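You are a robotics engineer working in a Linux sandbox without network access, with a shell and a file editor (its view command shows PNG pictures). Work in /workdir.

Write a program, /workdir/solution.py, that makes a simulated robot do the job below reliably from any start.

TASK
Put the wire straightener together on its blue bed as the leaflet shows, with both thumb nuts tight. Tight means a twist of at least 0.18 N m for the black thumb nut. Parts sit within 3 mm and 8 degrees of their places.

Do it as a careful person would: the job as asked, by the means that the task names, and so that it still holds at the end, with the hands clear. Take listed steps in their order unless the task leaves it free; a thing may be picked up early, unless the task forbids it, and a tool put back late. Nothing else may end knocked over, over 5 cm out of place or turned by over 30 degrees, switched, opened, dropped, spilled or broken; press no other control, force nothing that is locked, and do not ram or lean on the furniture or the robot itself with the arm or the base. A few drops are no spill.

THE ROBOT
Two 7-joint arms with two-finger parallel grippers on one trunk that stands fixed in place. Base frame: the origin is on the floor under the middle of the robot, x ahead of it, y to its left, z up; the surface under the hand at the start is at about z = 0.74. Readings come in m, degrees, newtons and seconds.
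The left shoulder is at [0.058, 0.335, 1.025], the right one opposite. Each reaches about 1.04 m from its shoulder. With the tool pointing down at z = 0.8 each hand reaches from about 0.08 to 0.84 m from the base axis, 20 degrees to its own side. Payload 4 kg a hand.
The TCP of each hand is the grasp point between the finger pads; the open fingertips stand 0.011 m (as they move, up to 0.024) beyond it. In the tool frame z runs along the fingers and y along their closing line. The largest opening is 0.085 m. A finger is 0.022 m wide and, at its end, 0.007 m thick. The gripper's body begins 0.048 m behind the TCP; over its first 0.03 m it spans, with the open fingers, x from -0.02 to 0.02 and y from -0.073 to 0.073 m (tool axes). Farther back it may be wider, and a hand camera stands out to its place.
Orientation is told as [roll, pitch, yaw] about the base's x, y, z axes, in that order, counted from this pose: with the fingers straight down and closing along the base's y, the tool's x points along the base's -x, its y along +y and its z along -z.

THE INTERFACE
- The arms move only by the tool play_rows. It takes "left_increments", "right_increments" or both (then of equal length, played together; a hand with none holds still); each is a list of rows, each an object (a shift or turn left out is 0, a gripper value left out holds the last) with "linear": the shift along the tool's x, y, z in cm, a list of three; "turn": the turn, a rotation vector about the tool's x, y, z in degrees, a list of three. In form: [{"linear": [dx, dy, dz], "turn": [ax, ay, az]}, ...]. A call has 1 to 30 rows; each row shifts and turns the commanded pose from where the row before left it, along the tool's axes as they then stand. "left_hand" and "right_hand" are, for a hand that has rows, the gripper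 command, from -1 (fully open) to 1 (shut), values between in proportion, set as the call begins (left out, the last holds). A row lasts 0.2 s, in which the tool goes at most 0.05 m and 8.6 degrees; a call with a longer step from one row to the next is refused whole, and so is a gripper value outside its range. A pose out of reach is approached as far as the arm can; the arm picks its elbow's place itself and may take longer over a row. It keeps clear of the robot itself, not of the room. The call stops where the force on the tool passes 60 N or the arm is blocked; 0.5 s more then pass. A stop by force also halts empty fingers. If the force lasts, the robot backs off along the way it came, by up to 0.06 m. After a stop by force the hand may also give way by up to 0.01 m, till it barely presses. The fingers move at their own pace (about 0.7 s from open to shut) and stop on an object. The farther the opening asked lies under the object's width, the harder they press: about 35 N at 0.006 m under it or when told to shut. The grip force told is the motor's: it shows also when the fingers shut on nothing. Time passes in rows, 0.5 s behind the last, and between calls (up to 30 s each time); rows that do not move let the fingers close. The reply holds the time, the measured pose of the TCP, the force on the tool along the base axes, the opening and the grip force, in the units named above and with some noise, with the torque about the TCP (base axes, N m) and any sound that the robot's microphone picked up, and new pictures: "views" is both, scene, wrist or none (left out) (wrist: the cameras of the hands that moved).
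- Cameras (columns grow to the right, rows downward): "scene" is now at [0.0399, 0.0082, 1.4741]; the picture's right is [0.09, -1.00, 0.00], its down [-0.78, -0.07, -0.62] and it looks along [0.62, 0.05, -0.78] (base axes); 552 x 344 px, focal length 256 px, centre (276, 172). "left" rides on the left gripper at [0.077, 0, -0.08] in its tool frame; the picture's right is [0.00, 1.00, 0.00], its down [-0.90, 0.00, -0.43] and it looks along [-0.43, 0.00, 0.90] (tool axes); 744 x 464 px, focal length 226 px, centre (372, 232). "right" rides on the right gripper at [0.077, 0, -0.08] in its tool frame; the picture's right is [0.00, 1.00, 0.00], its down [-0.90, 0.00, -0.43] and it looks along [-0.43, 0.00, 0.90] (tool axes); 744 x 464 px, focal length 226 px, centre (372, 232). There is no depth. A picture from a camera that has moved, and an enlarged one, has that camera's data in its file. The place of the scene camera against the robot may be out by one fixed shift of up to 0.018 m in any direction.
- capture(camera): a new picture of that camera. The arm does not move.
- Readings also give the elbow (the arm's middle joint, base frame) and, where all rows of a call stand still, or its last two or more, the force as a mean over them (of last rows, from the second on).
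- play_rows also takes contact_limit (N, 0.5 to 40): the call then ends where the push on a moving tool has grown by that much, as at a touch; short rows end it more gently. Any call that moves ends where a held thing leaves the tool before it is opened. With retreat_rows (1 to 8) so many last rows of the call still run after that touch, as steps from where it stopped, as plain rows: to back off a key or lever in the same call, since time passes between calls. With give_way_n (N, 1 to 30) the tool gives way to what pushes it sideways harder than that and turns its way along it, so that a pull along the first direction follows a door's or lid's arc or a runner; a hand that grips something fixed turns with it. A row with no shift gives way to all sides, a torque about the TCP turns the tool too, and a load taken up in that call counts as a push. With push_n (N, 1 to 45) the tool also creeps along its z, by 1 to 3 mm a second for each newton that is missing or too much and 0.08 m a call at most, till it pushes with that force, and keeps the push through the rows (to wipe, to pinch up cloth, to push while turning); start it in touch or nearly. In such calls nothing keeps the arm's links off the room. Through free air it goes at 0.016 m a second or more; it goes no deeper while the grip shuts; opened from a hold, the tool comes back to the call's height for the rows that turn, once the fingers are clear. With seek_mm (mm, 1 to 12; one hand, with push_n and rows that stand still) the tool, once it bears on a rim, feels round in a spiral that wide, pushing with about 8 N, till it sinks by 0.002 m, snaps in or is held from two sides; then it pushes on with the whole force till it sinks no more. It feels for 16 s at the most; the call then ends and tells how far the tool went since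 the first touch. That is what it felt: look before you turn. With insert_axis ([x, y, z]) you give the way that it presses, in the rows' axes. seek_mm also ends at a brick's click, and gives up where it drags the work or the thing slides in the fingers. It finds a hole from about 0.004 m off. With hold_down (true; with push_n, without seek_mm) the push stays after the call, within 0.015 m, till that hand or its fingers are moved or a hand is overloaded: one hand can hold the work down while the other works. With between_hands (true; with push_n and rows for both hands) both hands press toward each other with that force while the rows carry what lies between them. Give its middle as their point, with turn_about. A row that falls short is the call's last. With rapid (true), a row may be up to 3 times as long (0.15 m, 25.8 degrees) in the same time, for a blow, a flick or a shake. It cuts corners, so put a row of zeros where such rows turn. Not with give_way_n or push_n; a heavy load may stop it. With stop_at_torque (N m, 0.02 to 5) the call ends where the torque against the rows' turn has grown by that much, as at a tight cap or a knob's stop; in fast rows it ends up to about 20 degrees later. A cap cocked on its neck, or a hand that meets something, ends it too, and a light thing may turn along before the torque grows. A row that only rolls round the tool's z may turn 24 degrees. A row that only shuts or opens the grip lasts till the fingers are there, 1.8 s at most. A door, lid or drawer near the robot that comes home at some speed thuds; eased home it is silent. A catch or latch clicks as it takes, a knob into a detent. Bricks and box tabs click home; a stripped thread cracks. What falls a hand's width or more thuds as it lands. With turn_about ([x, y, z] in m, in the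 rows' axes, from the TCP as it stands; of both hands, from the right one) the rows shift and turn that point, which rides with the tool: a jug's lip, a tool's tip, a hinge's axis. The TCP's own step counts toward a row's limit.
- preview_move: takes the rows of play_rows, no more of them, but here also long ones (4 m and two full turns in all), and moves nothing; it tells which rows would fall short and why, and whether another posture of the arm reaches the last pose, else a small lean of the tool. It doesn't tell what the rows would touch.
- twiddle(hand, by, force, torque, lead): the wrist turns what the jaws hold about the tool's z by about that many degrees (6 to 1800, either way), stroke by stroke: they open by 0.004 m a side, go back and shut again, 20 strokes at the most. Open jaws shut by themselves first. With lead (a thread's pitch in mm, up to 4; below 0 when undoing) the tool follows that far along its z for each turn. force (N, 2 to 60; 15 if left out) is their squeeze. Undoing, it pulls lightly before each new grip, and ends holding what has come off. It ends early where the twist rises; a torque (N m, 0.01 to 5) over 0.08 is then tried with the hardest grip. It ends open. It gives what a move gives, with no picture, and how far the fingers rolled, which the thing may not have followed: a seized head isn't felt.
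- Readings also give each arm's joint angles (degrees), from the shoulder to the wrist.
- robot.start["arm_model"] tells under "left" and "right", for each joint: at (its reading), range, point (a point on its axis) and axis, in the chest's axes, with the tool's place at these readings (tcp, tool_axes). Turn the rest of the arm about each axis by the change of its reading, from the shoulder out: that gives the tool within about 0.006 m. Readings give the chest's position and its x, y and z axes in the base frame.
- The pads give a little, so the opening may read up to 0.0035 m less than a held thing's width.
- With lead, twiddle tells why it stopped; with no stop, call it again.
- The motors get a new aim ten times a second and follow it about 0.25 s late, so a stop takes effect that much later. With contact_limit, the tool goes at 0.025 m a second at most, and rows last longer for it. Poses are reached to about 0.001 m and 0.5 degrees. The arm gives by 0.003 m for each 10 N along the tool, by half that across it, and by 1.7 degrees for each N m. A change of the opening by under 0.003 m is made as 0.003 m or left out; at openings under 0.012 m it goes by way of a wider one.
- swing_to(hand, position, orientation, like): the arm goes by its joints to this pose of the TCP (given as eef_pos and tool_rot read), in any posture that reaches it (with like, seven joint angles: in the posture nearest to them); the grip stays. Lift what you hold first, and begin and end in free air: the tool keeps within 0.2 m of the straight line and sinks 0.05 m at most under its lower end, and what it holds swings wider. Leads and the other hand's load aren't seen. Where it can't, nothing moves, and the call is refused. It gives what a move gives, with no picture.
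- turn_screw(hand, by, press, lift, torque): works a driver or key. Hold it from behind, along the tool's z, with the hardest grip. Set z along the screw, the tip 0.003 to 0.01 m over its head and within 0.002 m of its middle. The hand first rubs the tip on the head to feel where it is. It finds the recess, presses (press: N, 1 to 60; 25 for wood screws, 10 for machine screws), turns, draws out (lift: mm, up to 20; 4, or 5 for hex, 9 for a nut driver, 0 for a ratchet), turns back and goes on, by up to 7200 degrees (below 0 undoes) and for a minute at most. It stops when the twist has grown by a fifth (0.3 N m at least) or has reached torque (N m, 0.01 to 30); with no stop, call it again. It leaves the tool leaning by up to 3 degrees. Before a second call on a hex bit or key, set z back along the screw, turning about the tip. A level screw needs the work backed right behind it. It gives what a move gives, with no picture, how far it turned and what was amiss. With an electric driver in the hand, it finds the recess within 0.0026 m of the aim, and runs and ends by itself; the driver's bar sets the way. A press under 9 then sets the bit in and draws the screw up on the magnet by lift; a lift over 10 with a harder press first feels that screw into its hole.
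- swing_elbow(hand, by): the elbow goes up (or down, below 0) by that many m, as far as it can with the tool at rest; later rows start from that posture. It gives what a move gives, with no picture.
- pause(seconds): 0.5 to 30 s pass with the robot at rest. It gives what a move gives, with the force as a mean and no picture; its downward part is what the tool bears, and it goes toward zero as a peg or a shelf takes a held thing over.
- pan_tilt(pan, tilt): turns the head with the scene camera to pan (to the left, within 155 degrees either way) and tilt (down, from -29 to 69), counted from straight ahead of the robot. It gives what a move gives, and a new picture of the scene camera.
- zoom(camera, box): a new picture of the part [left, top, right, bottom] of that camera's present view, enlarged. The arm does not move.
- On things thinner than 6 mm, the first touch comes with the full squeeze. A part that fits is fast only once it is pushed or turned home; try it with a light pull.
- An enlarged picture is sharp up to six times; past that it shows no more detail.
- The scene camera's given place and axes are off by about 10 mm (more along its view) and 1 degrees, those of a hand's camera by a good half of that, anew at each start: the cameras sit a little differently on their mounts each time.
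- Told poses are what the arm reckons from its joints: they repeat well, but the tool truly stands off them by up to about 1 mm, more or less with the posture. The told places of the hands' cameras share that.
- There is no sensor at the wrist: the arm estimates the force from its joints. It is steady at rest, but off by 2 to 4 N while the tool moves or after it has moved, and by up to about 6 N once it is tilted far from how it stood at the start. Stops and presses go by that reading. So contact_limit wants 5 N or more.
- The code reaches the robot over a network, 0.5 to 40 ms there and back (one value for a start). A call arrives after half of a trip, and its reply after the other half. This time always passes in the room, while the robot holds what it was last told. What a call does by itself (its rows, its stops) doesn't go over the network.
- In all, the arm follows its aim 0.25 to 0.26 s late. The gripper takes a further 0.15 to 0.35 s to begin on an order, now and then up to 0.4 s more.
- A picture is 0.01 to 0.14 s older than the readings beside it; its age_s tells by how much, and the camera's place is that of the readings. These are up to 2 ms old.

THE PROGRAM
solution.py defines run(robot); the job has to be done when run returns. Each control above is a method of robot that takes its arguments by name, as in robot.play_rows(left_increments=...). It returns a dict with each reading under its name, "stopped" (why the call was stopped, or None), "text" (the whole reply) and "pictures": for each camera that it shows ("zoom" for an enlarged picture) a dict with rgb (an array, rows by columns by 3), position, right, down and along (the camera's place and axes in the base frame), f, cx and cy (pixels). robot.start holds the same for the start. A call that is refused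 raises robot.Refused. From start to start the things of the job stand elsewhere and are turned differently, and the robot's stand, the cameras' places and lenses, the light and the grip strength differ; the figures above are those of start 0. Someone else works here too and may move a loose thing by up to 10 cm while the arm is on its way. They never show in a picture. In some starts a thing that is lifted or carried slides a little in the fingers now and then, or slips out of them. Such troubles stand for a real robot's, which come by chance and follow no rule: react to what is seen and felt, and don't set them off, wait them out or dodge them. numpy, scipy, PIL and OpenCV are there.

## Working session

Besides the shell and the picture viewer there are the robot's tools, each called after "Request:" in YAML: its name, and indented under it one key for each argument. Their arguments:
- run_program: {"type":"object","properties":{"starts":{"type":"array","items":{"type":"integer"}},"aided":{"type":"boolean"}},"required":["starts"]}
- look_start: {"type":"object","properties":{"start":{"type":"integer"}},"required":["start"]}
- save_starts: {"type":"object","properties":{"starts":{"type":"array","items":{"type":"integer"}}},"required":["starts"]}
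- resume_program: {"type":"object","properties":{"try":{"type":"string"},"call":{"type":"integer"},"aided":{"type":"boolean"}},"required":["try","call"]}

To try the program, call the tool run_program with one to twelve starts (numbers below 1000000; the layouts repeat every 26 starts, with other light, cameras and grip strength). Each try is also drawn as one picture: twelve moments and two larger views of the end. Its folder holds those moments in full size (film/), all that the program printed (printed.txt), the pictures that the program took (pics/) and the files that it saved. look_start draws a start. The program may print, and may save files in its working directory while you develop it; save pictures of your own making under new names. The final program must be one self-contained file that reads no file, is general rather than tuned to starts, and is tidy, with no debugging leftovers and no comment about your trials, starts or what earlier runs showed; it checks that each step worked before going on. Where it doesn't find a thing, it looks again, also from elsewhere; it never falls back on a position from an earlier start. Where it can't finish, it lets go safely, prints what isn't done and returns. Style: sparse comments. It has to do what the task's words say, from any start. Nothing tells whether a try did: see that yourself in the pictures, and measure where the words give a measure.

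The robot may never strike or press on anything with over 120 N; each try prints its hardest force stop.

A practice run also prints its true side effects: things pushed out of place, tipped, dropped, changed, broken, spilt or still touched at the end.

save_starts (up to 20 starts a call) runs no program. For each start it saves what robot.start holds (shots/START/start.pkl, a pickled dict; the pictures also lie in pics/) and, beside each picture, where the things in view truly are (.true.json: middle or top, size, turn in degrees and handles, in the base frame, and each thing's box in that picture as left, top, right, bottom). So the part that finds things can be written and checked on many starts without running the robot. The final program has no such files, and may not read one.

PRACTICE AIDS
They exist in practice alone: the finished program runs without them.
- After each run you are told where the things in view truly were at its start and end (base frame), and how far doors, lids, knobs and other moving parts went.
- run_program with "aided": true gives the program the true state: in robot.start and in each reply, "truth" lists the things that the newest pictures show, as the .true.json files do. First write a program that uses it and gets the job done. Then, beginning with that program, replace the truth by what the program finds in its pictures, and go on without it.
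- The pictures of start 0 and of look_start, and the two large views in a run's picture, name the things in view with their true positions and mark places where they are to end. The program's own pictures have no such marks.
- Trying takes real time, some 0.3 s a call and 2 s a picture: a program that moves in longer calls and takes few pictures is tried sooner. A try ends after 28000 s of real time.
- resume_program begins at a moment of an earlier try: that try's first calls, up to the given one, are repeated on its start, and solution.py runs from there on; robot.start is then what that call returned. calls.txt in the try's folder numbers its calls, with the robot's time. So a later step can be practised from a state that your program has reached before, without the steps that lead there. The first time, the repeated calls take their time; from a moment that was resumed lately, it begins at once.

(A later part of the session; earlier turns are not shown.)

```bash
cd /workdir; cat src/c_vision.py src/d_terrain.py
```

```text
# ---------------------------------------------------------------- pictures

def leading(scored, count):
    return sorted(scored, key=lambda entry: -entry[0])[:count]


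def best_of(scored):
    return max(scored, key=lambda entry: entry[0], default=(0.0, None))


def disc(radius):
    radius = max(int(round(radius)), 1)
    return cv2.getStructuringElement(cv2.MORPH_ELLIPSE if radius < 16 else cv2.MORPH_RECT, (2 * radius + 1,) * 2)


def widened(mask, radius):
    return cv2.dilate(mask.astype(np.uint8), disc(radius)) > 0


def opened(mask, radius):
    return cv2.morphologyEx(mask.astype(np.uint8), cv2.MORPH_OPEN, disc(radius)) > 0


def filled(mask):
    """A mask without its holes, but for those that make up a good part of the picture."""
    _, labels, stats, _ = cv2.connectedComponentsWithStats((~mask).astype(np.uint8), connectivity=4)
    return mask | (stats[:, cv2.CC_STAT_AREA] < 0.01 * mask.size)[labels]


class Shot:
    """A picture of a hand camera, with the place that it was taken from."""

    def __init__(self, picture, arm):
        u, _, v = np.linalg.svd(np.stack([picture[k] for k in ("right", "down", "along")], 1))
        self.arm, self.told = arm, pose(picture["position"], u @ v)
        self.f, self.principal = picture["f"], np.array([picture["cx"], picture["cy"]]) - 0.5
        self.rgb = np.asarray(picture["rgb"])
        self.size = np.array(self.rgb.shape[1::-1])
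        self.tone = cv2.GaussianBlur(np.log(self.rgb.astype(np.float32) + 16), (0, 0), 0.8)
        self.tool = self.told @ inv(arm.bracket)
        self.gripper = Thing("gripper", self.tool, gripper_shape(arm.opening))
        self.gripper.shape.boxes = self.gripper.shape.boxes[:-4]
        self.gripper.shape.pieces = self.gripper.shape.pieces[:-4]

    @property
    def camera(self):
        return self.told @ self.arm.mount

    @property
    def tint(self):
        """Warmth (red over blue), greenness and brightness; the first two hardly change in shadow."""
        red, green, blue = np.moveaxis(cv2.GaussianBlur(self.tone, (0, 0), 0.7), 2, 0)
        return np.dstack([red - blue, green - (red + blue) / 2, (red + green + blue) / 3])

    @property
    def eye(self):
        return self.camera[:3, 3]

    def project(self, points, camera=None):
        q = apply(inv(self.camera if camera is None else camera), points)
        return q[..., :2] / np.maximum(q[..., 2:], 1e-3) * self.f + self.principal

    def on_level(self, pixels, z):
        flat = (np.asarray(pixels, float) - self.principal) / self.f
        rays = np.concatenate([flat, np.ones_like(flat[..., :1])], -1) @ self.camera[:3, :3].T
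        return self.eye + rays * (z - self.eye[2]) / np.minimum(rays[..., 2:], -1e-3)

    def pixel_size(self, point):
        return max(apply(inv(self.camera), point)[2], 0.01) / self.f

    def ground_pixel(self, level):
        return self.pixel_size(self.on_level(self.size / 2, level))

    def frames(self, points, border=4):
        uv = self.project(points)
        return ((uv > border) & (uv < self.size - 1 - border)).all(-1)

    def silhouette(self, things):
        mask = np.zeros(self.size[::-1], np.uint8)
        for thing in things:
            for piece in thing.shape.pieces:
                uv = np.clip(self.project(apply(thing.at, piece)), -2e4, 2e4)
                cv2.fillConvexPoly(mask, cv2.convexHull(np.round(uv).astype(np.int32)), 1)
        return mask

    def outline(self, thing, others=()):
        """The thing's edge points (in its own frame) that are in sight, with their pixels and normals."""
        eye = apply(inv(thing.at), self.eye)
        local, tangents = thing.shape.edges(eye)
        points = apply(thing.at, local)
        seen = self.frames(points)
        seen[seen] = thing.shape.shows(local[seen], tangents[seen], eye)
        for other in (self.gripper, *others):
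            if other is not thing:
                seen[seen] = ~other.hides(points[seen], self.eye)
        uv = self.project(points[seen])
        along = unit(self.project(apply(thing.at, local[seen] + 1e-4 * tangents[seen])) - uv)
        return local[seen], uv, along[:, ::-1] * (1, -1)

    def edges_near(self, uv, normals, reach):
        """For each pixel the offset along its normal to the likeliest edge, and how distinct that is (0 to 1)."""
        steps = np.arange(-int(reach) - 3, int(reach) + 4)
        profile = 0
        for aside in range(-2, 3):
            grid = (uv + aside * normals[:, ::-1] * (1, -1))[:, None] + steps[:, None] * normals[:, None]
            profile = profile + cv2.remap(self.tone, grid.astype(np.float32), None, cv2.INTER_LINEAR,
                                          borderMode=cv2.BORDER_REPLICATE) / 5
        slope = np.linalg.norm(profile[:, 2:] - profile[:, :-2], axis=2) / 2
        before, here, after = slope[:, :-2], slope[:, 1:-1], slope[:, 2:]
        peak = (here >= before) & (here > after)
        merit = peak * here / (here + 0.04) * np.exp(-(steps[2:-2] / reach) ** 2)
        best = np.arange(len(uv)), merit.argmax(1)
        fine = 0.5 * (before - after)[best] / np.minimum((before - 2 * here + after)[best], -1e-6)
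        strength = (here * peak)[best] ** 2
        return steps[2:-2][best[1]] + fine * peak[best], strength / (strength + 0.025 ** 2)


def matches(thing, shot, others, reach):
    local, uv, normals = shot.outline(thing, others)
    if not len(local):
        return local, uv, normals, np.zeros(0), 1.0
    pixels = np.clip(reach / shot.pixel_size(thing.centre), 2, 30)
    offsets, weights = shot.edges_near(uv, normals, pixels)
    return local, uv + offsets[:, None] * normals, normals, weights, 0.3 * pixels


def edge_scores(thing, shot, others):
    local, targets, normals, weights, _ = matches(thing, shot, others, 0.5 * MM)
    miss = ((shot.project(apply(thing.at, local)) - targets) * normals).sum(1)
    return local, weights * np.exp(-(miss / max(0.45 * MM / shot.pixel_size(thing.centre), 1.3)) ** 2)


def agreement(thing, shots, others=()):
    """The share of the thing's edges in sight that the pictures show where they should be."""
    scores = np.concatenate([edge_scores(thing, shot, others)[1] for shot in shots])
    return scores.sum() / (len(scores) + 3)


def refine(thing, shots, slack, others=(), reaches=(2, 1.2, 0.7, 0.4), axes=np.eye(3)):
    """Pulls a thing's pose onto the edges in the pictures.

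    slack holds how far it may be from its present pose: three shifts (mm) and three turns (degrees) on the axes.
    """
    start, first = thing.centre, thing.at[:3, :3]
    frame = np.kron(np.eye(2), axes)
    stiffness = frame @ np.diag((np.array(slack) * np.repeat([MM, DEG], 3)) ** -2.0) @ frame.T
    for reach in reaches:
        found = [matches(thing, shot, others, reach * MM) for shot in shots]
        for _ in range(3):
            normal = stiffness.copy()
            gradient = stiffness @ np.r_[thing.centre - start, rotvec(thing.at[:3, :3] @ first.T)]
            for shot, (local, targets, normals, weights, spread) in zip(shots, found):
                points, camera = apply(thing.at, local), shot.camera
                q = apply(inv(camera), points)
                miss = ((shot.project(points) - targets) * normals).sum(1)
                pull = np.c_[normals, -(normals * q[:, :2]).sum(1) / q[:, 2]] * shot.f / q[:, 2:] @ camera[:3, :3].T
                rows = np.c_[pull, np.cross(points - thing.centre, pull)]
                trust = 0.25 * weights / (spread ** 2 + miss ** 2)
                normal += rows.T @ (trust[:, None] * rows)
                gradient += rows.T @ (trust * miss)
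            step = -np.linalg.solve(normal, gradient)
            thing.at = shifted(about(thing.at, thing.centre, rot(step[3:])), step[:3])
    return agreement(thing, shots, others)


class EdgeMap:
    """A coarse map of a picture's edges by direction, to try many poses of a thing quickly."""

    def __init__(self, shot, near, grain, search):
        self.shot = shot
        self.scale = min(1.0, shot.pixel_size(near) / grain)
        self.search = int(np.ceil(search / shot.pixel_size(near) * self.scale))
        small = cv2.resize(shot.tone, None, fx=self.scale, fy=self.scale, interpolation=cv2.INTER_AREA)
        gx, gy = cv2.Sobel(small, -1, 1, 0) / 8, cv2.Sobel(small, -1, 0, 1) / 8
        whole = (gx ** 2 + gy ** 2).sum(2) + 1e-9
        maps = []
        for a in np.arange(8) * np.pi / 8:
            power = ((gx * np.cos(a) + gy * np.sin(a)) ** 2).sum(2)
            maps.append(cv2.GaussianBlur((power / whole) ** 3 * power / (power + 0.05 ** 2), (0, 0), 0.7))
        self.maps = np.pad(np.array(maps, np.float32), ((0, 0), *[(self.search + 1,) * 2] * 2))

    def slide(self, thing, others=()):
        """Shifts a thing on its level to where its edges fit best, and tells how well."""
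        _, uv, normals = self.shot.outline(thing, others)
        bins = np.round(np.arctan2(normals[:, 1], normals[:, 0]) * 8 / np.pi).astype(int) % 8
        corner = np.round((uv + 0.5) * self.scale + 0.5).astype(int)
        side = 2 * self.search + 1
        windows = np.lib.stride_tricks.sliding_window_view(self.maps, (side, side), (1, 2))
        total = windows[bins, corner[:, 1], corner[:, 0]].sum(0) / (len(uv) + 3)
        row, column = np.unravel_index(total.argmax(), total.shape)
        centre = thing.centre
        pixel = self.shot.project(centre) + (np.array([column, row]) - self.search) / self.scale
        thing.at = shifted(thing.at, self.shot.on_level(pixel, centre[2]) - centre)
        return total.max()


def calibrate(arm, sightings, bed):
    """Finds how the camera sits on the hand, and where the bed is, from shots with their matches on the bed."""
    slack = np.r_[[8 * MM] * 3, [0.8 * DEG] * 3, [20 * MM] * 3, [5 * DEG] * 3,
                  ([0.25 * MM] * 3 + [0.04 * DEG] * 3) * len(sightings)]

    def unpack(x):
        v = (x * slack).reshape(-1, 6)
        return pose(v[0, :3], rot(v[0, 3:])), nudged(bed, v[1]), v[2:]

    def misses(x, robust):
        mount, at, errors = unpack(x)
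        out = [x, at[:2, 2] / (0.15 * DEG)]
        for error, (shot, (local, targets, normals, weights, spread)) in zip(errors, sightings):
            seen = shot.project(apply(at, local), nudged(shot.told @ mount, error))
            miss = ((seen - targets) * normals).sum(1) / spread
            out.append(0.5 * weights * (np.sign(miss) * np.sqrt(np.log1p(miss ** 2)) if robust else miss))
        return np.concatenate(out)

    x = np.zeros(len(slack))
    for robust in (False, True):
        x = least_squares(misses, x, args=(robust,), max_nfev=15).x
    arm.mount, bed, _ = unpack(x)
    return bed


def lock_bed(shot, guess):
    """Fits the bed to one picture from a rough pose; gives how well it agrees, and the bed."""
    centre = guess[:3, 3]
    edges, tries = EdgeMap(shot, centre, 1.6 * MM, 30 * MM), []
    for turn, closer in itertools.product((-2, 0, 2), np.linspace(-0.09, 0.09, 9)):
        bed = Thing("bed", shifted(about(guess, centre, rot(EZ * turn * DEG)), (shot.eye - centre) * closer))
        edges.slide(bed)
        tries.append((edges.slide(bed), bed))
    reaches = (4, 3, 2, 1.5, 1, 0.7, 0.4)
    return best_of((refine(bed, [shot], (9, 9, 9, 2, 2, 2), (), reaches), bed) for _, bed in leading(tries, 3))


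def sight_bed(shot, level):
    """Looks for the bed in the largest blue patch."""
    blue = opened(shot.tint[..., 0] < -0.15, 1).astype(np.uint8)
    contour = max(cv2.findContours(blue, cv2.RETR_EXTERNAL, cv2.CHAIN_APPROX_NONE)[0], key=cv2.contourArea, default=None)
    if contour is None or cv2.contourArea(contour) < 3000:
        return 0.0, None
    centre, size, turn = cv2.minAreaRect(shot.on_level(contour[:, 0], level)[:, :2].astype(np.float32))
    yaws = (turn + 90 * (size[0] > size[1]) + np.array([0, 180])) * DEG
    return best_of(lock_bed(shot, pose((*centre, level), rot(EZ * yaw))) for yaw in yaws)


# ---------------------------------------------------------------- terrain

MAP_CORNER, MAP_SIZE = np.array([0.0, -0.9]), np.array([1250, 1800])


def cells(points):
    return np.clip((points[..., :2] - MAP_CORNER) / MM + 0.5, 0, MAP_SIZE - 1).astype(np.int32)


class Terrain:
    """How high everything stands, in cells of a millimetre."""

    def __init__(self, ground, things=()):
        layer = np.zeros_like(ground)
        pieces = [apply(thing.at, piece) for thing in things for piece in thing.shape.pieces]
        for corners in sorted(pieces, key=lambda c: c[:, 2].max()):
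            cv2.fillConvexPoly(layer, cv2.convexHull(cells(corners)[:, ::-1].copy()), corners[:, 2].max())
        self.layers = {0: np.maximum(layer, ground)}

    def height(self, points, margin=0):
        if margin not in self.layers:
            self.layers[margin] = (cv2.dilate if margin > 0 else cv2.erode)(self.layers[0], disc(abs(margin)))
        index = cells(points)
        return self.layers[margin][index[..., 0], index[..., 1]]

    def sunk(self, poses, points, margin=0):
        """For each pose, how far the points that it carries lie under the terrain, widened by a margin (mm)."""
        depths = [np.zeros(0)]
        for first in range(0, len(poses), 500):
            some = poses[first:first + 500]
            world = points @ some[:, :3, :3].transpose(0, 2, 1) + some[:, None, :3, 3]
            depths.append((self.height(world, margin) - world[..., 2]).max(1))
        return np.concatenate(depths)


def map_ground(shots, board):
    """The table's heights. Large patches that aren't wood, such as the leaflet or a cloth, rise as steep mounds."""
    table = board.hull[:, 2].min()
    x, y = np.meshgrid(*(MAP_CORNER[k] + np.arange(0, MAP_SIZE[k], 2) * MM for k in (0, 1)), indexing="ij")
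    grid = np.dstack([x, y, np.full_like(x, table)])
    beside = (np.abs(apply(inv(board.at), grid)[..., :2]) - BOARD_SIZE[:2] * MM / 2).max(2)
    views, odd, pale = np.zeros((3, *x.shape))
    for shot in shots:
        uv = shot.project(grid).astype(np.float32)
        clear = ~widened(shot.silhouette([shot.gripper]), 8) & ~widened(shot.silhouette([board]), 1)
        seen = (cv2.remap(clear.astype(np.uint8), uv, None, cv2.INTER_NEAREST) > 0) & (beside < 0.3)
        tint = cv2.remap(shot.tint, uv, None, cv2.INTER_LINEAR)
        if (seen & (beside < 0.05)).sum() > 300:
            tint -= np.median(tint[seen & (beside < 0.05)], 0)
            weight = seen / ((grid - shot.eye) ** 2).sum(2) ** 2
            views += weight
            odd += weight * (((tint[..., :2] / (0.13, 0.09)) ** 2).sum(2) > 1)
            pale += weight * ((tint[..., 0] < -0.13) & (tint[..., 2] > -0.3))
    patches = opened(filled(~opened(odd <= 0.5 * views, 1)), 9)
    heights = np.minimum(cv2.distanceTransform(patches.astype(np.uint8), cv2.DIST_L2, 5) * 4 * MM, 0.05)
    card = np.zeros(x.shape, np.uint8)
    _, labels = cv2.connectedComponents(opened(patches, 20).astype(np.uint8))
    for label in range(1, labels.max() + 1):
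        if (pale > 0.5 * views)[labels == label].mean() > 0.3:
            cv2.fillConvexPoly(card, cv2.convexHull(cv2.findNonZero((labels == label).astype(np.uint8))), 1)
    heights = np.maximum(heights, np.minimum(cv2.distanceTransform(card, cv2.DIST_L2, 5) * 5 * MM, 0.3))
    return cv2.resize(heights, tuple(MAP_SIZE[::-1])) + np.float32(table)
```

```bash
cd /workdir; cat src/e_arm.py src/f_find.py
```

```text
# ---------------------------------------------------------------- arms

DOWN = np.diag([-1.0, 1.0, -1.0])
UPPER_ARM, FOREARM, HAND = 0.4208, 0.3143, 0.3094
FULL_OPENING = 85.2


def aimed(direction, spin):
    """The tool's axes when it points in a direction, spun about the vertical before it leans."""
    return align(-EZ, direction) @ rot(EZ * spin) @ DOWN


def spin_of(tool):
    flat = align(-EZ, tool[:3, 2]).T @ tool[:3, :3] @ DOWN
    return np.arctan2(flat[1, 0], flat[0, 0])


def glide(start, goal, step, laps=0):
    """Poses, one for each row, from start to goal; laps adds whole turns to the spin."""
    spin = wrap(spin_of(goal) - spin_of(start)) + 2 * np.pi * laps
    lean = rotvec(align(start[:3, 2], goal[:3, 2]))
    way = goal[:3, 3] - start[:3, 3]
    count = int(max(np.linalg.norm(way) / step, (abs(spin) + 1.1 * np.linalg.norm(lean)) / (8.2 * DEG))) + 1
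    return [pose(start[:3, 3] + t * way, aimed(rot(lean * t) @ start[:3, 2], spin_of(start) + t * spin))
            for t in np.arange(1, count + 1) / count]


@functools.cache
def attitudes():
    """A spread of tool poses that point more or less down."""
    directions = [-EZ] + [rot(EZ * heading * DEG) @ rot(EY * lean * DEG) @ -EZ
                          for lean in (12, 24, 36) for heading in range(0, 360, 30)]
    return np.array([pose(rotation=aimed(d, spin * DEG)) for d in directions for spin in range(0, 360, 20)])


def as_rows(start, poses):
    steps = [inv(a) @ b for a, b in zip([start] + poses, poses)]
    return [{"linear": (s[:3, 3] * 100).tolist(), "turn": (rotvec(s) / DEG).tolist()} for s in steps]


class Arm:
    def __init__(self, robot, name, readings):
        self.robot, self.name, self.readings = robot, name, readings
        self.side = 1 if name == "left" else -1
        model, picture = robot.start["arm_model"][name], robot.start["pictures"][name]
        self.shoulder = np.array(readings["chest position"]) + np.r_[model["point"][0][:2], model["point"][1][2]]
        tool_axes, points, axes = (np.array(model[k]) for k in ("tool_axes", "point", "axis"))
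        self.roll_sense = np.sign(axes[6] @ tool_axes[2])
        hinge = tool_axes @ np.cross(points[5] - points[3], tool_axes[2])
        self.roll_zero = model["at"][6] * DEG + self.roll_sense * np.arctan2(hinge[1], hinge[0])
        self.mount, self.bracket = np.eye(4), np.eye(4)
        self.bracket = inv(self.tool) @ Shot(picture, self).told
        self.native = picture["f"], np.array([picture["cx"], picture["cy"]]), np.array(picture["rgb"].shape[1::-1])

    def read(self, what):
        return self.readings[f"{self.name}_{what}"]

    @property
    def tool(self):
        return pose(self.read("eef_pos"), Rotation.from_euler("xyz", self.read("tool_rot"), True).as_matrix() @ DOWN)

    @property
    def opening(self):
        return self.read("gripper_width") / MM

    @property
    def roll(self):
        return self.read("joint angles")[6] * DEG

    @property
    def camera(self):
        """The camera's pose in the tool frame."""
        return self.bracket @ self.mount

    def posture(self, tools):
        """For tool poses: the reach to spare, the bend of the wrist and the angle of the last joint."""
        z = tools[:, :3, 2]
        span = tools[:, :3, 3] - HAND * z - self.shoulder
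        length, line = np.linalg.norm(span, axis=1, keepdims=True), unit(span)
        out = unit(np.cross(EZ, line))
        bulge = np.cos(35 * DEG) * np.cross(line, out) + np.sin(35 * DEG) * self.side * out
        along = (length ** 2 + UPPER_ARM ** 2 - FOREARM ** 2) / (2 * length)
        forearm = unit(span - along * line - np.sqrt(np.maximum(UPPER_ARM ** 2 - along ** 2, 0)) * bulge)
        hinge = np.einsum("nij,ni->nj", tools[:, :3, :3], np.cross(forearm, z))
        roll = wrap(self.roll_zero - self.roll_sense * np.arctan2(hinge[:, 1], hinge[:, 0]))
        return UPPER_ARM + FOREARM - length[:, 0], np.arccos(np.clip((forearm * z).sum(1), -1, 1)), roll

    def strain(self, tools):
        """A cost for each tool pose that grows toward the arm's limits and is infinite past them."""
        spare, bend, roll = self.posture(tools)
        cost = (np.maximum(0.035 - spare, 0) / 0.02) ** 2 + (np.maximum(np.abs(roll) / DEG - 115, 0) / 30) ** 2
        cost += (np.maximum(35 - bend / DEG, 0) / 15) ** 2 + (np.maximum(bend / DEG - 95, 0) / 12) ** 2
        across = -self.side * (tools[:, 1, 3] - HAND * tools[:, 1, 2])
        cost += (np.maximum(across - 0.1, 0) / 0.1) ** 2
        beyond = (spare < 0.006) | (spare > 0.36) | (bend > 112 * DEG) | (np.abs(roll) > 152 * DEG) | (across > 0.25)
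        return np.where(beyond, np.inf, cost)

    def call(self, control, **arguments):
        reply = getattr(self.robot, control)(**arguments)
        self.readings.update(reply)
        return reply

    def follow(self, poses, **options):
        """Plays the poses as rows; tells why it was stopped, if it was."""
        rows = as_rows(self.tool, poses)
        for first in range(0, len(rows), 30):
            reply = self.call("play_rows", **{f"{self.name}_increments": rows[first:first + 30]}, **options)
            if reply["stopped"]:
                return reply["stopped"]
        return None

    def move(self, goal, step=0.02, **options):
        return self.follow(glide(self.tool, goal, step), **options)

    def route(self, goal, terrain, load=None):
        """Poses that take the hand, and the points of its load, to the goal just clear of the terrain."""
        def widest_roll(poses):
            roll = np.unwrap(self.posture(np.array(poses))[2])
            return np.abs(roll - roll[0] + self.roll).max()

        start, step = self.tool, 0.04 if load is None else 0.02
        poses = np.array(min(([start] + glide(start, goal, step, laps) for laps in (-1, 0, 1)), key=widest_roll))
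        points = np.vstack(gripper_skin(round(self.opening)) + (() if load is None else (load,)))
        for _ in range(3):
            short = np.maximum(0.012 - self.posture(poses)[0], 0)[:, None]
            poses[:, :3, 3] -= 1.1 * short * unit((poses[:, :3, 3] - self.shoulder) * (1, 1, 0))
            lowest = poses[:, 2, 3] + terrain.sunk(poses, points, 12) + (0.015 if load is None else 0.006)
            lowest = np.max([np.pad(lowest, 1, "edge")[k:k + len(poses)] for k in range(3)], 0)
            apart = np.abs(np.subtract.outer(*[np.arange(len(poses))] * 2))
            poses[:, 2, 3] = np.maximum(poses[:, 2, 3], (lowest - 0.5 * step * apart).max(1))
        poses = [start, *poses, goal]
        return [p for a, b in zip(poses, poses[1:]) if np.abs(a - b).max() > 1e-6 for p in glide(a, b, 1.15 * step)]

    def vantage(self, target, distance, terrain, wish):
        """The best tool pose from which the camera sees the target, with its cost; wish rates poses and sight lines."""
        tools = attitudes().copy()
        rays = tools[:, :3, :3] @ self.camera[:3, :3] @ unit(np.array([0, -0.1, 1]))
        tools[:, :3, 3] = target - distance * rays - tools[:, :3, :3] @ self.camera[:3, 3]
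        line = target - rays[:, None] * np.linspace(0.012, distance, 60)[:, None]
        cost = self.strain(tools) + wish(tools, rays) + 0.3 * turn_between(tools, self.tool)
        cost += 3 * (terrain.height(line, 3) > line[..., 2]).any(1)
        cost[terrain.sunk(tools, np.vstack(gripper_skin(round(self.opening)))[::3], 12) > -0.025] = np.inf
        return cost.min(), tools[cost.argmin()]

    def settle(self, goal, tolerance=0.4 * MM):
        for _ in range(4):
            if np.linalg.norm((self.tool - goal)[:3, 3]) < tolerance and turn_between(self.tool, goal) < 0.7 * DEG:
                break
            self.move(goal, 0.01)

    def grip(self, opening):
        command = float(np.clip(1 - 2 * opening / FULL_OPENING, -1, 1))
        self.call("play_rows", **{f"{self.name}_increments": [{}], f"{self.name}_hand": command})

    def snap(self, points=None):
        """A picture of the hand's camera, enlarged to show the points."""
        if points is None:
            return Shot(self.robot.capture(camera=self.name)["pictures"][self.name], self)
        f, principal, size = self.native
        q = apply(inv(self.tool @ self.camera), points)
        uv = np.clip(q[:, :2] / np.maximum(q[:, 2:], 0.01) * f + principal, 0, size)
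        half = size / 2 * np.clip(((uv.max(0) - uv.min(0)) / size).max(), 1 / 6, 1)
        middle = np.clip((uv.max(0) + uv.min(0)) / 2, half, size - half)
        box = [int(round(v)) for v in (*(middle - half), *(middle + half))]
        return Shot(self.robot.zoom(camera=self.name, box=box)["pictures"]["zoom"], self)


# ---------------------------------------------------------------- finding the parts

TABLE = 0.74
TALLEST_PART = 0.03
COUNTS = {"block": 2, "bar": 1, "spacer": 3, "roller": 5, "guide": 2, "plate": 1, "nut": 2}
TWINS = {"block": (EZ, 5), "guide": (EY, 15), "nut": (EY, 9.8)}


@functools.lru_cache(6)
def colours(shot, board, bed):
    """Which pixels differ from the table, board or bed behind them, and each pixel's tint against the board's."""
    free, on_board, on_bed = (shot.silhouette([thing]) > 0 for thing in (shot.gripper, board, bed))
    free, pixel, tint = ~free, shot.ground_pixel(board.at[2, 3]), shot.tint
    foreign, wood = free & ~(widened(on_bed, 2) & widened(~on_bed, 2)), np.array([0.45, 0, 4.7])
    for region, tolerance, usual in ((on_bed, (0.33, 0.12), (-0.85, 0, 0)),
                                     (~on_board, (0.09, 0.06), (-0.14, 0.05, 0.42)),
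                                     (on_board & ~on_bed, (0.13, 0.07), (0, 0, 0))):
        if (region & free).sum() < 50:
            continue
        middle = np.median(tint[region & free][::5], 0)
        if (region & free).mean() > 0.15 or region is on_bed:
            wood = middle - usual
        small = cv2.resize((tint - middle) * (region & free)[..., None], tuple(shot.size // 6), interpolation=cv2.INTER_AREA)
        drift = cv2.medianBlur(np.clip(small * 100 + 128, 0, 255).astype(np.uint8), min(int(0.01 / pixel), 60) * 2 + 1)
        off = tint - middle - (cv2.resize(drift, tuple(shot.size)) - np.float32(128)) / 100
        odd = ((off[..., :2] / tolerance) ** 2).sum(2) + (off[..., 2] / np.where(off[..., 2] > 0, 0.45, 0.9)) ** 2 > 1
        foreign &= odd | ~widened(region, 2 * MM / pixel)
    return foreign, tint - np.float32(wood)


def looks_like(kind, tint):
    warm, green, bright = np.moveaxis(tint, -1, 0)
    brass = (warm > 0.15) & (green > 0.08)
    grey = (warm < -0.08) & (np.abs(green) < 0.2)
    return {"bar": green < -0.2, "spacer": brass, "plate": brass, "guide": grey & (bright > 0.1),
            "nut": grey & (bright < 0.25) | brass}.get(kind, grey)


@functools.cache
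def orientations(kind, tumbled):
    """Distinct rotations of a part: flat on any of its faces, or else at any slant."""
    gap = 3 * MM / SHAPES[kind].radius
    if tumbled and kind != "plate":
        pool, gap = Rotation.random(9000, random_state=1).as_matrix(), max(1.3 * gap, 14 * DEG)
    else:
        ups = [EZ] if kind == "plate" else [EZ, -EZ, EX, -EX, EY, -EY]
        pool = np.array([rot(EZ * yaw * DEG) @ align(up, EZ) for up in ups for yaw in range(360)])
    return distinct(kind, pool, gap)


def distinct(kind, pool, gap):
    kept = []
    while len(pool):
        kept.append(pool[0])
        same = (pool[0] @ symmetries(kind)[:, :3, :3]).reshape(-1, 9)
        pool = pool[(pool.reshape(-1, 9) @ same.T).max(1) < 1 + 2 * np.cos(gap)]
    return kept


def twin(thing):
    """The part the other way round, where little but its pin, hole or boss tells the two apart."""
    axis, pivot = TWINS[thing.kind]
    other = copy.copy(thing)
    other.at = thing.at @ about(pose(), EZ * pivot * MM, rot(axis * np.pi))
    return other


def telling_score(thing, rival, shots, others):
    """How well the pictures show those edges of a thing that its rival lacks."""
    scores = [np.zeros(0)]
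    for shot in shots:
        local, score = edge_scores(thing, shot, others)
        theirs = apply(rival.at, rival.shape.edges(apply(inv(rival.at), shot.eye))[0])
        scores.append(score[np.linalg.norm(apply(thing.at, local)[:, None] - theirs, axis=2).min(1) > 1.2 * MM])
    scores = np.concatenate(scores)
    return scores.sum() / (len(scores) + 4)


def weigh_twin(thing, shots, others):
    """Adds to the evidence for which way round a part is, and turns it round if that says so."""
    if thing.kind in TWINS:
        rival = twin(thing)
        thing.certainty += telling_score(thing, rival, shots, others) - telling_score(rival, thing, shots, others)
        if thing.certainty + 0.05 * thing.at[2, 2] < 0:
            thing.at, thing.certainty = rival.at, -thing.certainty


def levelled(thing):
    """Spins a round part's frame so that its y axis is level."""
    if thing.kind in ROUND and abs(thing.at[2, 2]) < 0.999:
        thing.at = thing.at @ pose(rotation=rot(EZ * np.arctan2(thing.at[2, 1], thing.at[2, 0])))
    return thing


def rests_along(thing, shot, footing):
    """The places on the line of sight where a thing would rest on something."""
    shifts = np.arange(-30, 30, 0.25) * MM
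    poses = np.array([shifted(thing.at, shift * unit(thing.centre - shot.eye)) for shift in shifts])
    depths = footing.sunk(poses, thing.shape.points, -2)
    level = np.flatnonzero((depths[:-1] <= 0) & (depths[1:] > 0) & (np.diff(depths) < MM))
    return poses[level if len(level) else [np.abs(depths).argmin()]]


class Bench:
    """All that is known of the table and the things on it."""

    def __init__(self):
        self.ground = np.full(MAP_SIZE, TABLE + 0.09, np.float32)
        self.bed = self.board = None
        self.loose, self.fitted = [], []

    @property
    def things(self):
        return [thing for thing in (self.board, self.bed, *self.loose, *self.fitted) if thing]

    def missing(self, kind):
        return COUNTS[kind] - sum(thing.kind == kind for thing in self.things)

    def terrain(self, without=None):
        return Terrain(self.ground, [thing for thing in self.things if thing is not without])

    def skyline(self):
        """The terrain to travel over, which allows for a part standing anywhere."""
        floor = self.board.at[2, 3] + TALLEST_PART if self.board else 0
        return Terrain(np.maximum(self.ground, np.float32(floor)), self.things)

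    def footing(self):
        """What a loose part can lie on."""
        return Terrain(np.full_like(self.ground, self.board.hull[:, 2].min()), [self.board, self.bed, *self.fitted])

    def astray(self, spot):
        return self.board.shape.distance(apply(inv(self.board.at), [spot]))[0]

    def colours(self, shot):
        return colours(shot, self.board, self.bed)

    def unexplained(self, shot):
        foreign, _ = self.colours(shot)
        known = shot.silhouette([Thing("pins", self.bed.at), *self.loose, *self.fitted])
        return foreign & ~widened(known, 2.5 * MM / shot.ground_pixel(self.board.at[2, 3]))

    def spots(self, shot):
        """The middles and radii of the patches that nothing accounts for, the likeliest parts first."""
        level, table = self.board.at[2, 3], self.ground.min()
        pixel, footing = shot.ground_pixel(level), self.footing()
        behind = shot.on_level(np.dstack(np.indices(shot.size[::-1])[::-1]), table)
        mound = (Terrain(self.ground).height(behind) > table + MM) & (shot.silhouette([self.board]) == 0)
        mask = opened(self.unexplained(shot) & ~mound, 3 * MM / pixel)
        _, _, stats, middles = cv2.connectedComponentsWithStats(mask.astype(np.uint8))
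        found = []
        for (_, _, width, height, area), middle in zip(stats[1:], middles[1:]):
            spot = shot.on_level(middle, footing.height(shot.on_level(middle, level)) + 8 * MM)
            astray = self.astray(spot)
            area, radius = area * (pixel / MM) ** 2, max(width, height) * pixel / 2
            if area > 60 and radius < 0.13 and astray < 0.25:
                found.append((min(area / 250, 1) - max(astray, 0.03) / 0.1, spot, radius))
        return [entry[1:] for entry in leading(found, 20)]

    def merit(self, thing, shots):
        """How well a pose explains the pictures: edges in place, the right colour within, and none of it around."""
        shares = []
        for shot in shots:
            pixel = shot.pixel_size(thing.centre)
            right = looks_like(thing.kind, self.colours(shot)[1]) & self.unexplained(shot)
            body, hidden = shot.silhouette([thing]) > 0, shot.silhouette([shot.gripper]) > 0
            rim = widened(body, 5 * MM / pixel) & ~widened(body, 1.5 * MM / pixel) & ~hidden
            inside = right[body & ~hidden].sum() / ((body & ~hidden).sum() + 1)
            framed = np.clip(2 * shot.frames(apply(thing.at, thing.shape.points)).mean() - 0.5, 0, 1)
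            shares.append(framed * np.sqrt(inside) * (1 - right[rim].sum() / (rim.sum() + 1)))
        return agreement(thing, shots, self.things) * np.mean(shares)

    def fits(self, kind, shots, spot, tumbled):
        """The best poses of a kind of part near a spot in the first picture."""
        long = kind == "plate"
        edges, tries = EdgeMap(shots[0], spot, 0.9 * MM, (30 if long else 12) * MM), []
        for rotation in orientations(kind, tumbled):
            thing = Thing(kind, pose(spot - rotation @ SHAPES[kind].middle, rotation))
            tries.append((edges.slide(thing), thing))
        footing, others, tilt = self.footing(), self.things, 12 if tumbled else 0.1
        for _, rough in leading(tries, 24 if tumbled and not long else 6):
            refine(rough, shots[:1], (8, 8, 12, tilt, tilt, 12), others, (5, 4, 3, 2) if long else (2, 1.5, 1))
            for at in [rough.at] if long else rests_along(rough, shots[0], footing):
                thing = Thing(kind, at, tumbled=tumbled)
                slack = (4, 4, 4 if tumbled or long else 0.1, tilt, tilt, 8)
                yield refine(thing, shots, slack, others, (2.5, 1.5, 1, 0.7, 0.4)), thing

    def recognise(self, shots, spot, tumbled=False):
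        """The part that best explains a spot in the pictures, with its merit."""
        first = shots[0]
        close = first.silhouette([Thing("roller", pose(spot - SHAPES["roller"].middle))]) > 0
        tints = self.colours(first)[1][close & self.unexplained(first)]
        kinds = [kind for kind in COUNTS if looks_like(kind, tints).sum() > 0.25 * len(tints) + 20]
        found = [fit for kind in kinds for fit in self.fits(kind, shots, spot, tumbled)]
        merit, thing = best_of((self.merit(thing, shots), thing) for _, thing in leading(found, 10))
        if thing:
            weigh_twin(thing, shots, self.things)
        return merit, thing and levelled(thing)

    def refit(self, thing, shot):
        """Corrects a loose part's pose from a close picture; tells whether the part is there."""
        self.loose.remove(thing)
        EdgeMap(shot, thing.centre, 0.7 * MM, 6 * MM).slide(thing, self.things)
        slack = (2, 2, 1.5, 4, 4, 4) if thing.tumbled else (3, 3, 2 if thing.kind == "plate" else 0.1, 0.1, 0.1, 6)
        refine(thing, [shot], slack, self.things)
        weigh_twin(thing, [shot], self.things)
        merit = self.merit(thing, [shot])
        log("refit", thing.kind, round(merit, 2), round(thing.certainty, 2))
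        if merit > 0.3:
            self.loose.append(levelled(thing))
        return merit > 0.3

    def forget_absent(self, shot):
        foreign, hidden = self.colours(shot)[0], widened(shot.silhouette([shot.gripper]), 5)
        for thing in list(self.loose):
            body = shot.silhouette([thing]) > 0
            in_view = shot.frames(thing.hull).all() and angle(thing.centre - shot.eye, -EZ) < 45 * DEG
            if in_view and not hidden[body].any() and foreign[body].mean() < 0.2:
                self.loose.remove(thing)

    def accounts_for(self, spot):
        return any(thing.shape.distance(apply(inv(thing.at), [spot]))[0] < 5 * MM for thing in self.loose + self.fitted)

    def free_spots(self, kind):
        """Level places with room round them, in front of the bed where both hands reach."""
        heights, spots = self.terrain().layers[0][::4, ::4], []
        step = cv2.morphologyEx(heights, cv2.MORPH_GRADIENT, disc(1)) > MM
        space = cv2.distanceTransform((~step).astype(np.uint8), cv2.DIST_L2, 5) * 4 * MM - SHAPES[kind].radius
        grid = np.dstack([*(MAP_CORNER[:, None, None] + np.indices(heights.shape) * 4 * MM), heights])
        score = np.minimum(space, 0.05) / 0.02 - (np.linalg.norm(grid[..., :2] - (0.46, 0), axis=2) / 0.12) ** 2
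        score[(space < 0.015) | (heights > self.board.at[2, 3] + MM) | (grid[..., 0] < 0.34)] = -np.inf
        for _ in range(3):
            spots.append(grid.reshape(-1, 3)[score.argmax()])
            score[np.linalg.norm(grid - spots[-1], axis=2) < 0.12] = -np.inf
        return spots
```

```bash
cd /workdir; cat src/g_plan.py src/h_scout.py
```

```text
# ---------------------------------------------------------------- grips

# The ways to grip each part: the axis that the fingers close along, the width, and the box that their pads touch.
FACES = {
    "block": [(1, 20, (-18, 0, 0), (18, 0, 10)), (0, 36, (0, -10, 0), (0, 10, 10))],
    "bar": [(0, 7, (0, -40, 0), (0, 40, 26)), (1, 80, (-3.5, 0, 0), (3.5, 0, 26)), (2, 26, (-3.5, -40, 13), (3.5, 40, 13))],
    "spacer": [(1, 16, (0, 0, 0.6), (0, 0, 9.4)), (2, 10, (-6, -6, 5), (6, 6, 5))],
    "roller": [(1, 32, (0, 0, 0.6), (0, 0, 13.4)), (2, 14, (-12, -12, 7), (12, 12, 7))],
    "guide": [(0, 20, (0, -6, 0), (0, 6, 30)), (1, 12, (-10, 0, 0), (10, 0, 30)), (2, 30, (-10, -6, 15), (10, 6, 15))],
    "plate": [(0, 56, (0, -94, 0), (0, 94, 6))],
    "nut": [(1, 26, (0, 0, 4.2), (0, 0, 15.4)), (2, 16, (-6, -6, 8), (6, 6, 8))],
}
# The directions that may point up when a part is set down to be taken anew.
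RESTS = {"block": (EZ, EX, -EX, EY, -EY), "bar": (EZ, EX), "guide": (EZ, -EZ, EX, EY), "plate": (EZ,),
         "spacer": (EZ, EX), "roller": (EZ, EX), "nut": (EZ, EX)}
# From ample to tight: the gap at each open finger and the room beside it (mm), and the cost.
ROOMS = [(6, 3, 0), (3.5, 2, 0.8), (2.3, 1, 2.5)]
REGRIP_COST = 6

Hold = collections.namedtuple("Hold", "arm tool width gap")
Move = collections.namedtuple("Move", "cost pick put at final")


def grips_on(kind, axis, width, low, high):
    low, high, closing = np.array(low, float), np.array(high, float), np.eye(3)[axis]
    middle, ahead = (low + high) / 2, EX if axis == 2 else -EZ
    patch = np.array(list(itertools.product(*(np.linspace(a, b, int(min((b - a) / 0.4, 40)) + 1) for a, b in zip(low, high)))))
    pitches = np.add.outer((-90, 0, 90, 180), (0, 10, 20, 30, 39, 51, 60, 70, 80)).ravel()
    pitches = [0] if kind in ROUND and axis == 2 else pitches[pitches < 90] if kind in FLIPPABLE else pitches
    sideways = (0, -18, 18, -34, 34) if kind == "plate" else (0, -3.7, 3.7, -6, 6, -9, 9)
    for sign, pitch, aside, depth in itertools.product((1, -1)[:1 + (kind == "block")], pitches, sideways, range(-4, 12)):
        z = rot(closing * pitch * DEG) @ ahead
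        axes = np.c_[np.cross(sign * closing, z), sign * closing, z]
        on_pad = (patch - middle) @ axes - (aside, 0, depth)
        held = on_pad[(np.abs(on_pad[:, 0]) < 10.3) & (on_pad[:, 2] < -0.5)]
        spread = np.ptp(held, axis=0) if len(held) else np.zeros(3)
        if np.linalg.norm(spread) < 4.5 or spread[2] < 2 and axis < 2 and kind not in ROUND or depth > 5 and depth % 2:
            continue
        lever = held[:, 0].mean() + aside
        cost = (5 / np.linalg.norm(spread)) ** 3 + (2 / (0.5 - held[:, 2].mean())) ** 2 + (lever / 22) ** 2 + 0.2 * (aside != 0)
        tool = pose((middle + axes @ (aside, 0, depth - finger_tip(width))) * MM, axes)
        yield tool, width, cost
        if aside == 0 or kind == "plate":
            for skew in (-7, 7) if kind not in ROUND and abs(pitch) <= 30 else ():
                yield about(tool, middle * MM, rot(np.cross(closing, ahead) * skew * DEG)), width, cost + 2


@functools.cache
def grips(kind):
    """Tool poses in a part's frame, with the widths between the fingers and how poorly they hold."""
    points, found = SHAPES[kind].points[::3], []
    for face in FACES[kind]:
        body = gripper_shape(face[1])
        body.boxes = body.boxes[4:]
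        found += [grip for grip in grips_on(kind, *face) if body.distance(apply(inv(grip[0]), points)).min() > 3 * MM]
    return tuple(np.array(column) for column in zip(*found))


def approach(tools):
    """The way in: as near straight down as the pads allow."""
    closing = tools[..., :3, 1]
    return unit(closing * closing[..., 2:] - EZ)


def room_for(tools, width, terrain, under=0.9):
    """For each tool pose the widest gap to which the terrain lets the fingers open (mm), and how cramped they are."""
    gaps, costs = np.zeros(len(tools)), np.full(len(tools), np.inf)
    backed = tools.copy()
    backed[:, :3, 3] -= 0.012 * approach(tools)
    shut = gripper_skin(width)[0]
    for gap, beside, cost in ROOMS:
        fingers, body = gripper_skin(round(width + 2 * gap))
        left = np.flatnonzero((gaps == 0) & (width + 2 * gap < FULL_OPENING))
        clear = np.full(len(tools), np.inf)
        for poses, points, margin, extra in ((tools, shut[shut[:, 2] == shut[:, 2].max()][::5], beside, 0),
                                             (tools, np.vstack([fingers, shut]), beside, 0),
                                             (backed, fingers, beside, 0), (tools, body, 2 * beside + 3, 4)):
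            clear[left] = np.minimum(clear[left], -terrain.sunk(poses[left], points, margin) / MM - extra)
            left = left[clear[left] > under]
        gaps[left], costs[left] = gap, cost + np.maximum(2.2 - clear[left], 0) ** 2
    return gaps, costs


class Holds:
    """What each grip on a part at a pose costs each arm, over all the part's symmetries."""

    def __init__(self, arms, kind, at, terrain, steepest):
        table, self.widths, _ = grips(kind)
        self.arms, self.tools = arms, (at @ symmetries(kind))[:, None] @ table
        lean, slant = angle(self.tools[..., :3, 2], -EZ), np.abs(self.tools[..., 2, 1])
        fair = (lean < steepest * DEG) & (slant < max(slant.min() + 0.14, 0.2)) & (slant < 0.65)
        costs = np.full((len(arms), *fair.shape), np.inf)
        costs[:, fair] = [arm.strain(self.tools[fair]) for arm in arms]
        self.gaps = np.zeros(fair.shape)
        for width in set(self.widths):
            some = np.isfinite(costs).any(0) & (self.widths == width)
            self.gaps[some], cramped = room_for(self.tools[some], width, terrain)
            costs[:, some] += cramped
        costs += 1.5 * (lean / (steepest * DEG)) ** 2 + 0.2 * np.minimum(lean / (10 * DEG), 1)
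        self.costs, self.best = costs.min(1), costs.argmin(1)

    def hold(self, arm, grip):
        index = self.best[arm, grip], grip
        return Hold(self.arms[arm], self.tools[index], self.widths[grip], self.gaps[index])


def resting(kind, rotation, spot):
    shape = SHAPES[kind]
    return pose(spot - (rotation @ shape.middle) * (1, 1, 0) - EZ * (shape.hull @ rotation[2]).min(), rotation)


def stopovers(arms, kind, spot, terrain):
    """Ways to set a part down at a spot, each with the ways to take it up from how it then lies."""
    def turned(ups):
        pool = np.array([rot(EZ * yaw * DEG) @ align(up, EZ) for up in ups for yaw in range(0, 360, 30)])
        return [Holds(arms, kind, resting(kind, r, spot), terrain, 62) for r in distinct(kind, pool, 10 * DEG)]

    stops = [(holds, holds) for holds in turned(RESTS[kind])]
    if kind == "spacer":  # too small to be turned all the way, it tips onto its end by itself
        stops += [(holds, stops[0][1]) for holds in turned([rot(EY * 30 * DEG) @ EZ])]
    return stops


def plan(arms, thing, seat, terrain, spots):
    """The first move of the cheapest way to bring a part to its seat, if need be by way of a free spot."""
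    poor = grips(thing.kind)[2]
    pick, put = Holds(arms, thing.kind, thing.at, terrain, 62), Holds(arms, thing.kind, seat, terrain, 32)
    targets, onward = [put], put.costs[None]
    for spot in spots:
        if (pick.costs + poor + onward).min() < REGRIP_COST + 1:
            break
        stops = stopovers(arms, thing.kind, spot, terrain)
        targets, onward = [put] + [down for down, _ in stops], put.costs[None]
        for _ in range(3):
            values = [REGRIP_COST + (up.costs + poor + onward.min(0)).min() for _, up in stops]
            onward = np.array([put.costs] + [down.costs + value for (down, _), value in zip(stops, values)])
        if np.isfinite(pick.costs + onward).any():
            break
    total = pick.costs + poor + onward
    target, arm, grip = np.unravel_index(total.argmin(), total.shape)
    pick, put = pick.hold(arm, grip), targets[target].hold(arm, grip)
    return Move(total.min(), pick, put, put.tool @ inv(pick.tool) @ thing.at, target == 0)


# ---------------------------------------------------------------- looking round

class Trouble(Exception):
    pass


def around(point, radius):
    return point + radius * np.array(list(itertools.product((-1, 1), (-1, 1), (-0.3, 0.3))))


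def overhead(tools, rays):
    """Prefers sight lines straight down, with the camera on the robot's side of the hand."""
    return (angle(rays, -EZ) / (15 * DEG)) ** 2 + 5 * tools[:, 0, 0]


def afresh(shots, target):
    """Rates sight lines by how much they add to the pictures at hand."""
    def wish(tools, rays):
        alike = sum(np.exp(-(angle(rays, target - shot.eye) / (35 * DEG)) ** 2) for shot in shots)
        return 5 * alike + (angle(rays, -EZ) / (50 * DEG)) ** 4
    return wish


class Scout(Bench):
    """Moves the hand cameras about to learn where things are."""

    def __init__(self, robot):
        super().__init__()
        readings = dict(robot.start)
        self.arms = [Arm(robot, name, readings) for name in HANDS]
        self.parked = set()

    def park(self, arm):
        if arm not in self.parked:
            self.parked.add(arm)
            goal = pose(arm.shoulder + (0.33, 0.17 * arm.side, -0.03), aimed(-EZ, 80 * DEG * arm.side))
            arm.follow(arm.route(goal, self.skyline()))

    def go(self, arm, goal, load=None):
        for other in self.arms:
            if other is not arm:
                self.park(other)
        self.parked.discard(arm)
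        stopped = arm.follow(arm.route(goal, self.skyline(), load))
        if stopped or np.linalg.norm((arm.tool - goal)[:3, 3]) > 0.004: log("  go", arm.name, stopped, (arm.tool - goal)[:3, 3] / MM, arm.read("joint angles"))
        return stopped

    def face(self, target, distance, wish, arms=None):
        """Brings a camera to where it sees the target; gives its arm."""
        terrain = self.skyline()
        options = [(*arm.vantage(target, distance, terrain, wish), arm) for arm in arms or self.arms]
        cost, tool, arm = min(options, key=lambda option: option[0] + 0.5 * (option[2] in self.parked))
        if cost == np.inf:
            return None
        self.go(arm, tool)
        return arm

    def find_bed(self, arm):
        """Finds the bed, and gives the picture that shows it."""
        level = TABLE + (BOARD_SIZE[2] + BED_SIZE[2]) * MM
        for x, y in itertools.product((0.64, 0.52, 0.72), (0, 0.15, -0.15)):
            if self.face(np.array([x, y, level]), 0.35, overhead, [arm]):
                shot = arm.snap()
                score, bed = sight_bed(shot, level)
                if score > 0.4:
                    self.move_bed(bed.at)
                    return shot
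        raise Trouble("the bed is not to be seen")

    def move_bed(self, at):
        self.bed = self.bed or Thing("bed", at)
        for thing in self.fitted:
            thing.at = at @ inv(self.bed.at) @ thing.at
        self.bed.at = at

    def calibrate(self, arm):
        """Looks at the bed from several sides, to learn how the camera sits on the hand."""
        shots, sightings = [], []

        def wish(tools, rays):
            turned = sum(np.exp(-(turn_between(tools, shot.tool) / (60 * DEG)) ** 2) for shot in shots)
            return 3 * turned + 0.5 * afresh(shots, self.bed.centre)(tools, rays)

        while len(sightings) < 6 and len(shots) < 14 and self.face(self.bed.centre, 0.25, wish, [arm]):
            shots.append(arm.snap(apply(self.bed.at, self.bed.shape.hull * (1.3, 1.15, 1))))
            score, bed = lock_bed(shots[-1], self.bed.at)
            if score > 0.45:
                sightings.append((shots[-1], matches(bed, shots[-1], (), 0.4 * MM)))
        if len(sightings) < 4:
            raise Trouble(f"the {arm.name} camera does not show the bed well enough")
        self.move_bed(calibrate(arm, sightings, self.bed.at))
        log("cal", arm.name, len(shots), self.bed.at[:3, 3] / MM)

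    def map_table(self, shots):
        heading = rot(EZ * np.arctan2(self.bed.at[1, 0], self.bed.at[0, 0]))
        self.board = Thing("board", pose(self.bed.at[:3, 3] - EZ * BED_SIZE[2] * MM, heading))
        refine(self.board, shots, (30, 30, 0.01, 0.001, 0.001, 2), reaches=(25, 15, 8, 4, 2, 1))
        self.ground = map_ground(shots, self.board)

    def overlook(self, target):
        arm = self.face(target, 0.38, overhead)
        if arm and arm.opening < 80:
            arm.grip(FULL_OPENING)
        return arm and arm.snap()

    def scan(self, wide):
        """Takes stock of the parts that lie flat in a wide picture; gives the spots that it has looked at."""
        self.forget_absent(wide)
        tried, shots = [], []
        while True:
            fresh = [(spot, radius) for spot, radius in self.spots(wide) if angle(spot - wide.eye, -EZ) < 42 * DEG
                     and all(np.linalg.norm(spot - old) > 8 * MM for old, _ in tried)]
            if not fresh or len(tried) > 24:
                return tried
            spot, radius = fresh[0]
            tried.append(fresh[0])
            framing = [shot for shot in shots if shot.frames(around(spot, radius + 0.012)).all()]
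            shots = framing or [wide.arm.snap(around(spot, radius + 0.025))]
            merit, thing = self.recognise(shots[:1], spot)
            log("  spot", spot / MM // 1, thing and thing.kind, round(merit, 2), thing and round(thing.certainty, 2))
            if merit > 0.45:
                self.loose.append(thing)

    def study(self, spot, radius):
        """Looks at a doubtful spot closely and from several sides, for a part that lies at a slant."""
        shots, arms = [], None
        while len(shots) < 3 and (arm := self.face(spot, 0.2, afresh(shots, spot), arms)):
            arms = [arm]
            shots.append(arm.snap(around(spot, radius + 0.035)))
            if len(shots) == 1:
                near = [other for other, _ in self.spots(shots[0]) if np.linalg.norm(other - spot) < radius + 0.015]
                if not near:
                    return
                spot = min(near, key=lambda other: np.linalg.norm(other - spot))
                continue
            (flat_merit, flat), slanted = (self.recognise(shots, spot, tumbled) for tumbled in (False, True))
            merit, thing = best_of([(1.1 * flat_merit, flat), slanted])
            log("  study", spot / MM // 1, flat and flat.kind, flat_merit, slanted[1] and slanted[1].kind, slanted[0], thing and angle(thing.at[:3, 2], EZ) / DEG)
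            if merit > (0.4 if len(shots) < 3 else 0.28):
                return self.loose.append(thing)
            if merit < 0.15:
                return

    def lacking(self):
        return any(self.missing(kind) > 0 for kind in COUNTS)

    def stations(self, across, along):
        return [apply(self.board.at, (x, y, 0)) for x in across for y in along]

    def search(self, near=None, doubts=()):
        """Looks for missing parts, first near a place, then all over the board, then on the table round it."""
        rounds = [self.stations((0,), (0.3, 0, -0.3)), self.stations((-0.25, 0.1), (-0.5, -0.17, 0.17, 0.5))]
        if near is not None:
            rounds = [[np.r_[near[:2], self.board.at[2, 3]]]] + [sorted(r, key=lambda p: np.linalg.norm(p - near)) for r in rounds]
        studied, doubts = [], list(doubts)
        for stations in rounds if near is not None else [[], rounds[1]]:
            for station in stations:
                wide = self.overlook(station)
                doubts += self.scan(wide) if wide else []
                if not self.lacking():
                    return
            for spot, radius in sorted(doubts, key=lambda doubt: self.astray(doubt[0]) // 0.05 - min(doubt[1], 0.02)):
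                if not self.lacking():
                    return
                if not self.accounts_for(spot) and all(np.linalg.norm(spot - old) > 0.015 for old in studied):
                    studied.append(spot)
                    self.study(spot, radius)
            if not self.lacking():
                return

    def survey(self):
        self.map_table([self.find_bed(self.arms[1])])
        for arm in self.arms[::-1]:
            self.calibrate(arm)
        wides, doubts = [], []
        for station in self.stations((0,), (0, 0.3, -0.3)):
            if wide := self.overlook(station):
                wides.append(wide)
                self.map_table(wides)
                doubts += self.scan(wide)
        self.search(doubts=doubts)
        for plate in (thing for thing in self.loose if thing.kind == "plate"):
            supports = [Thing("support", plate.at @ pose((0, y, 0))) for y in (-0.055, 0.055)]
            self.ground = Terrain(self.ground, supports).layers[0]
```

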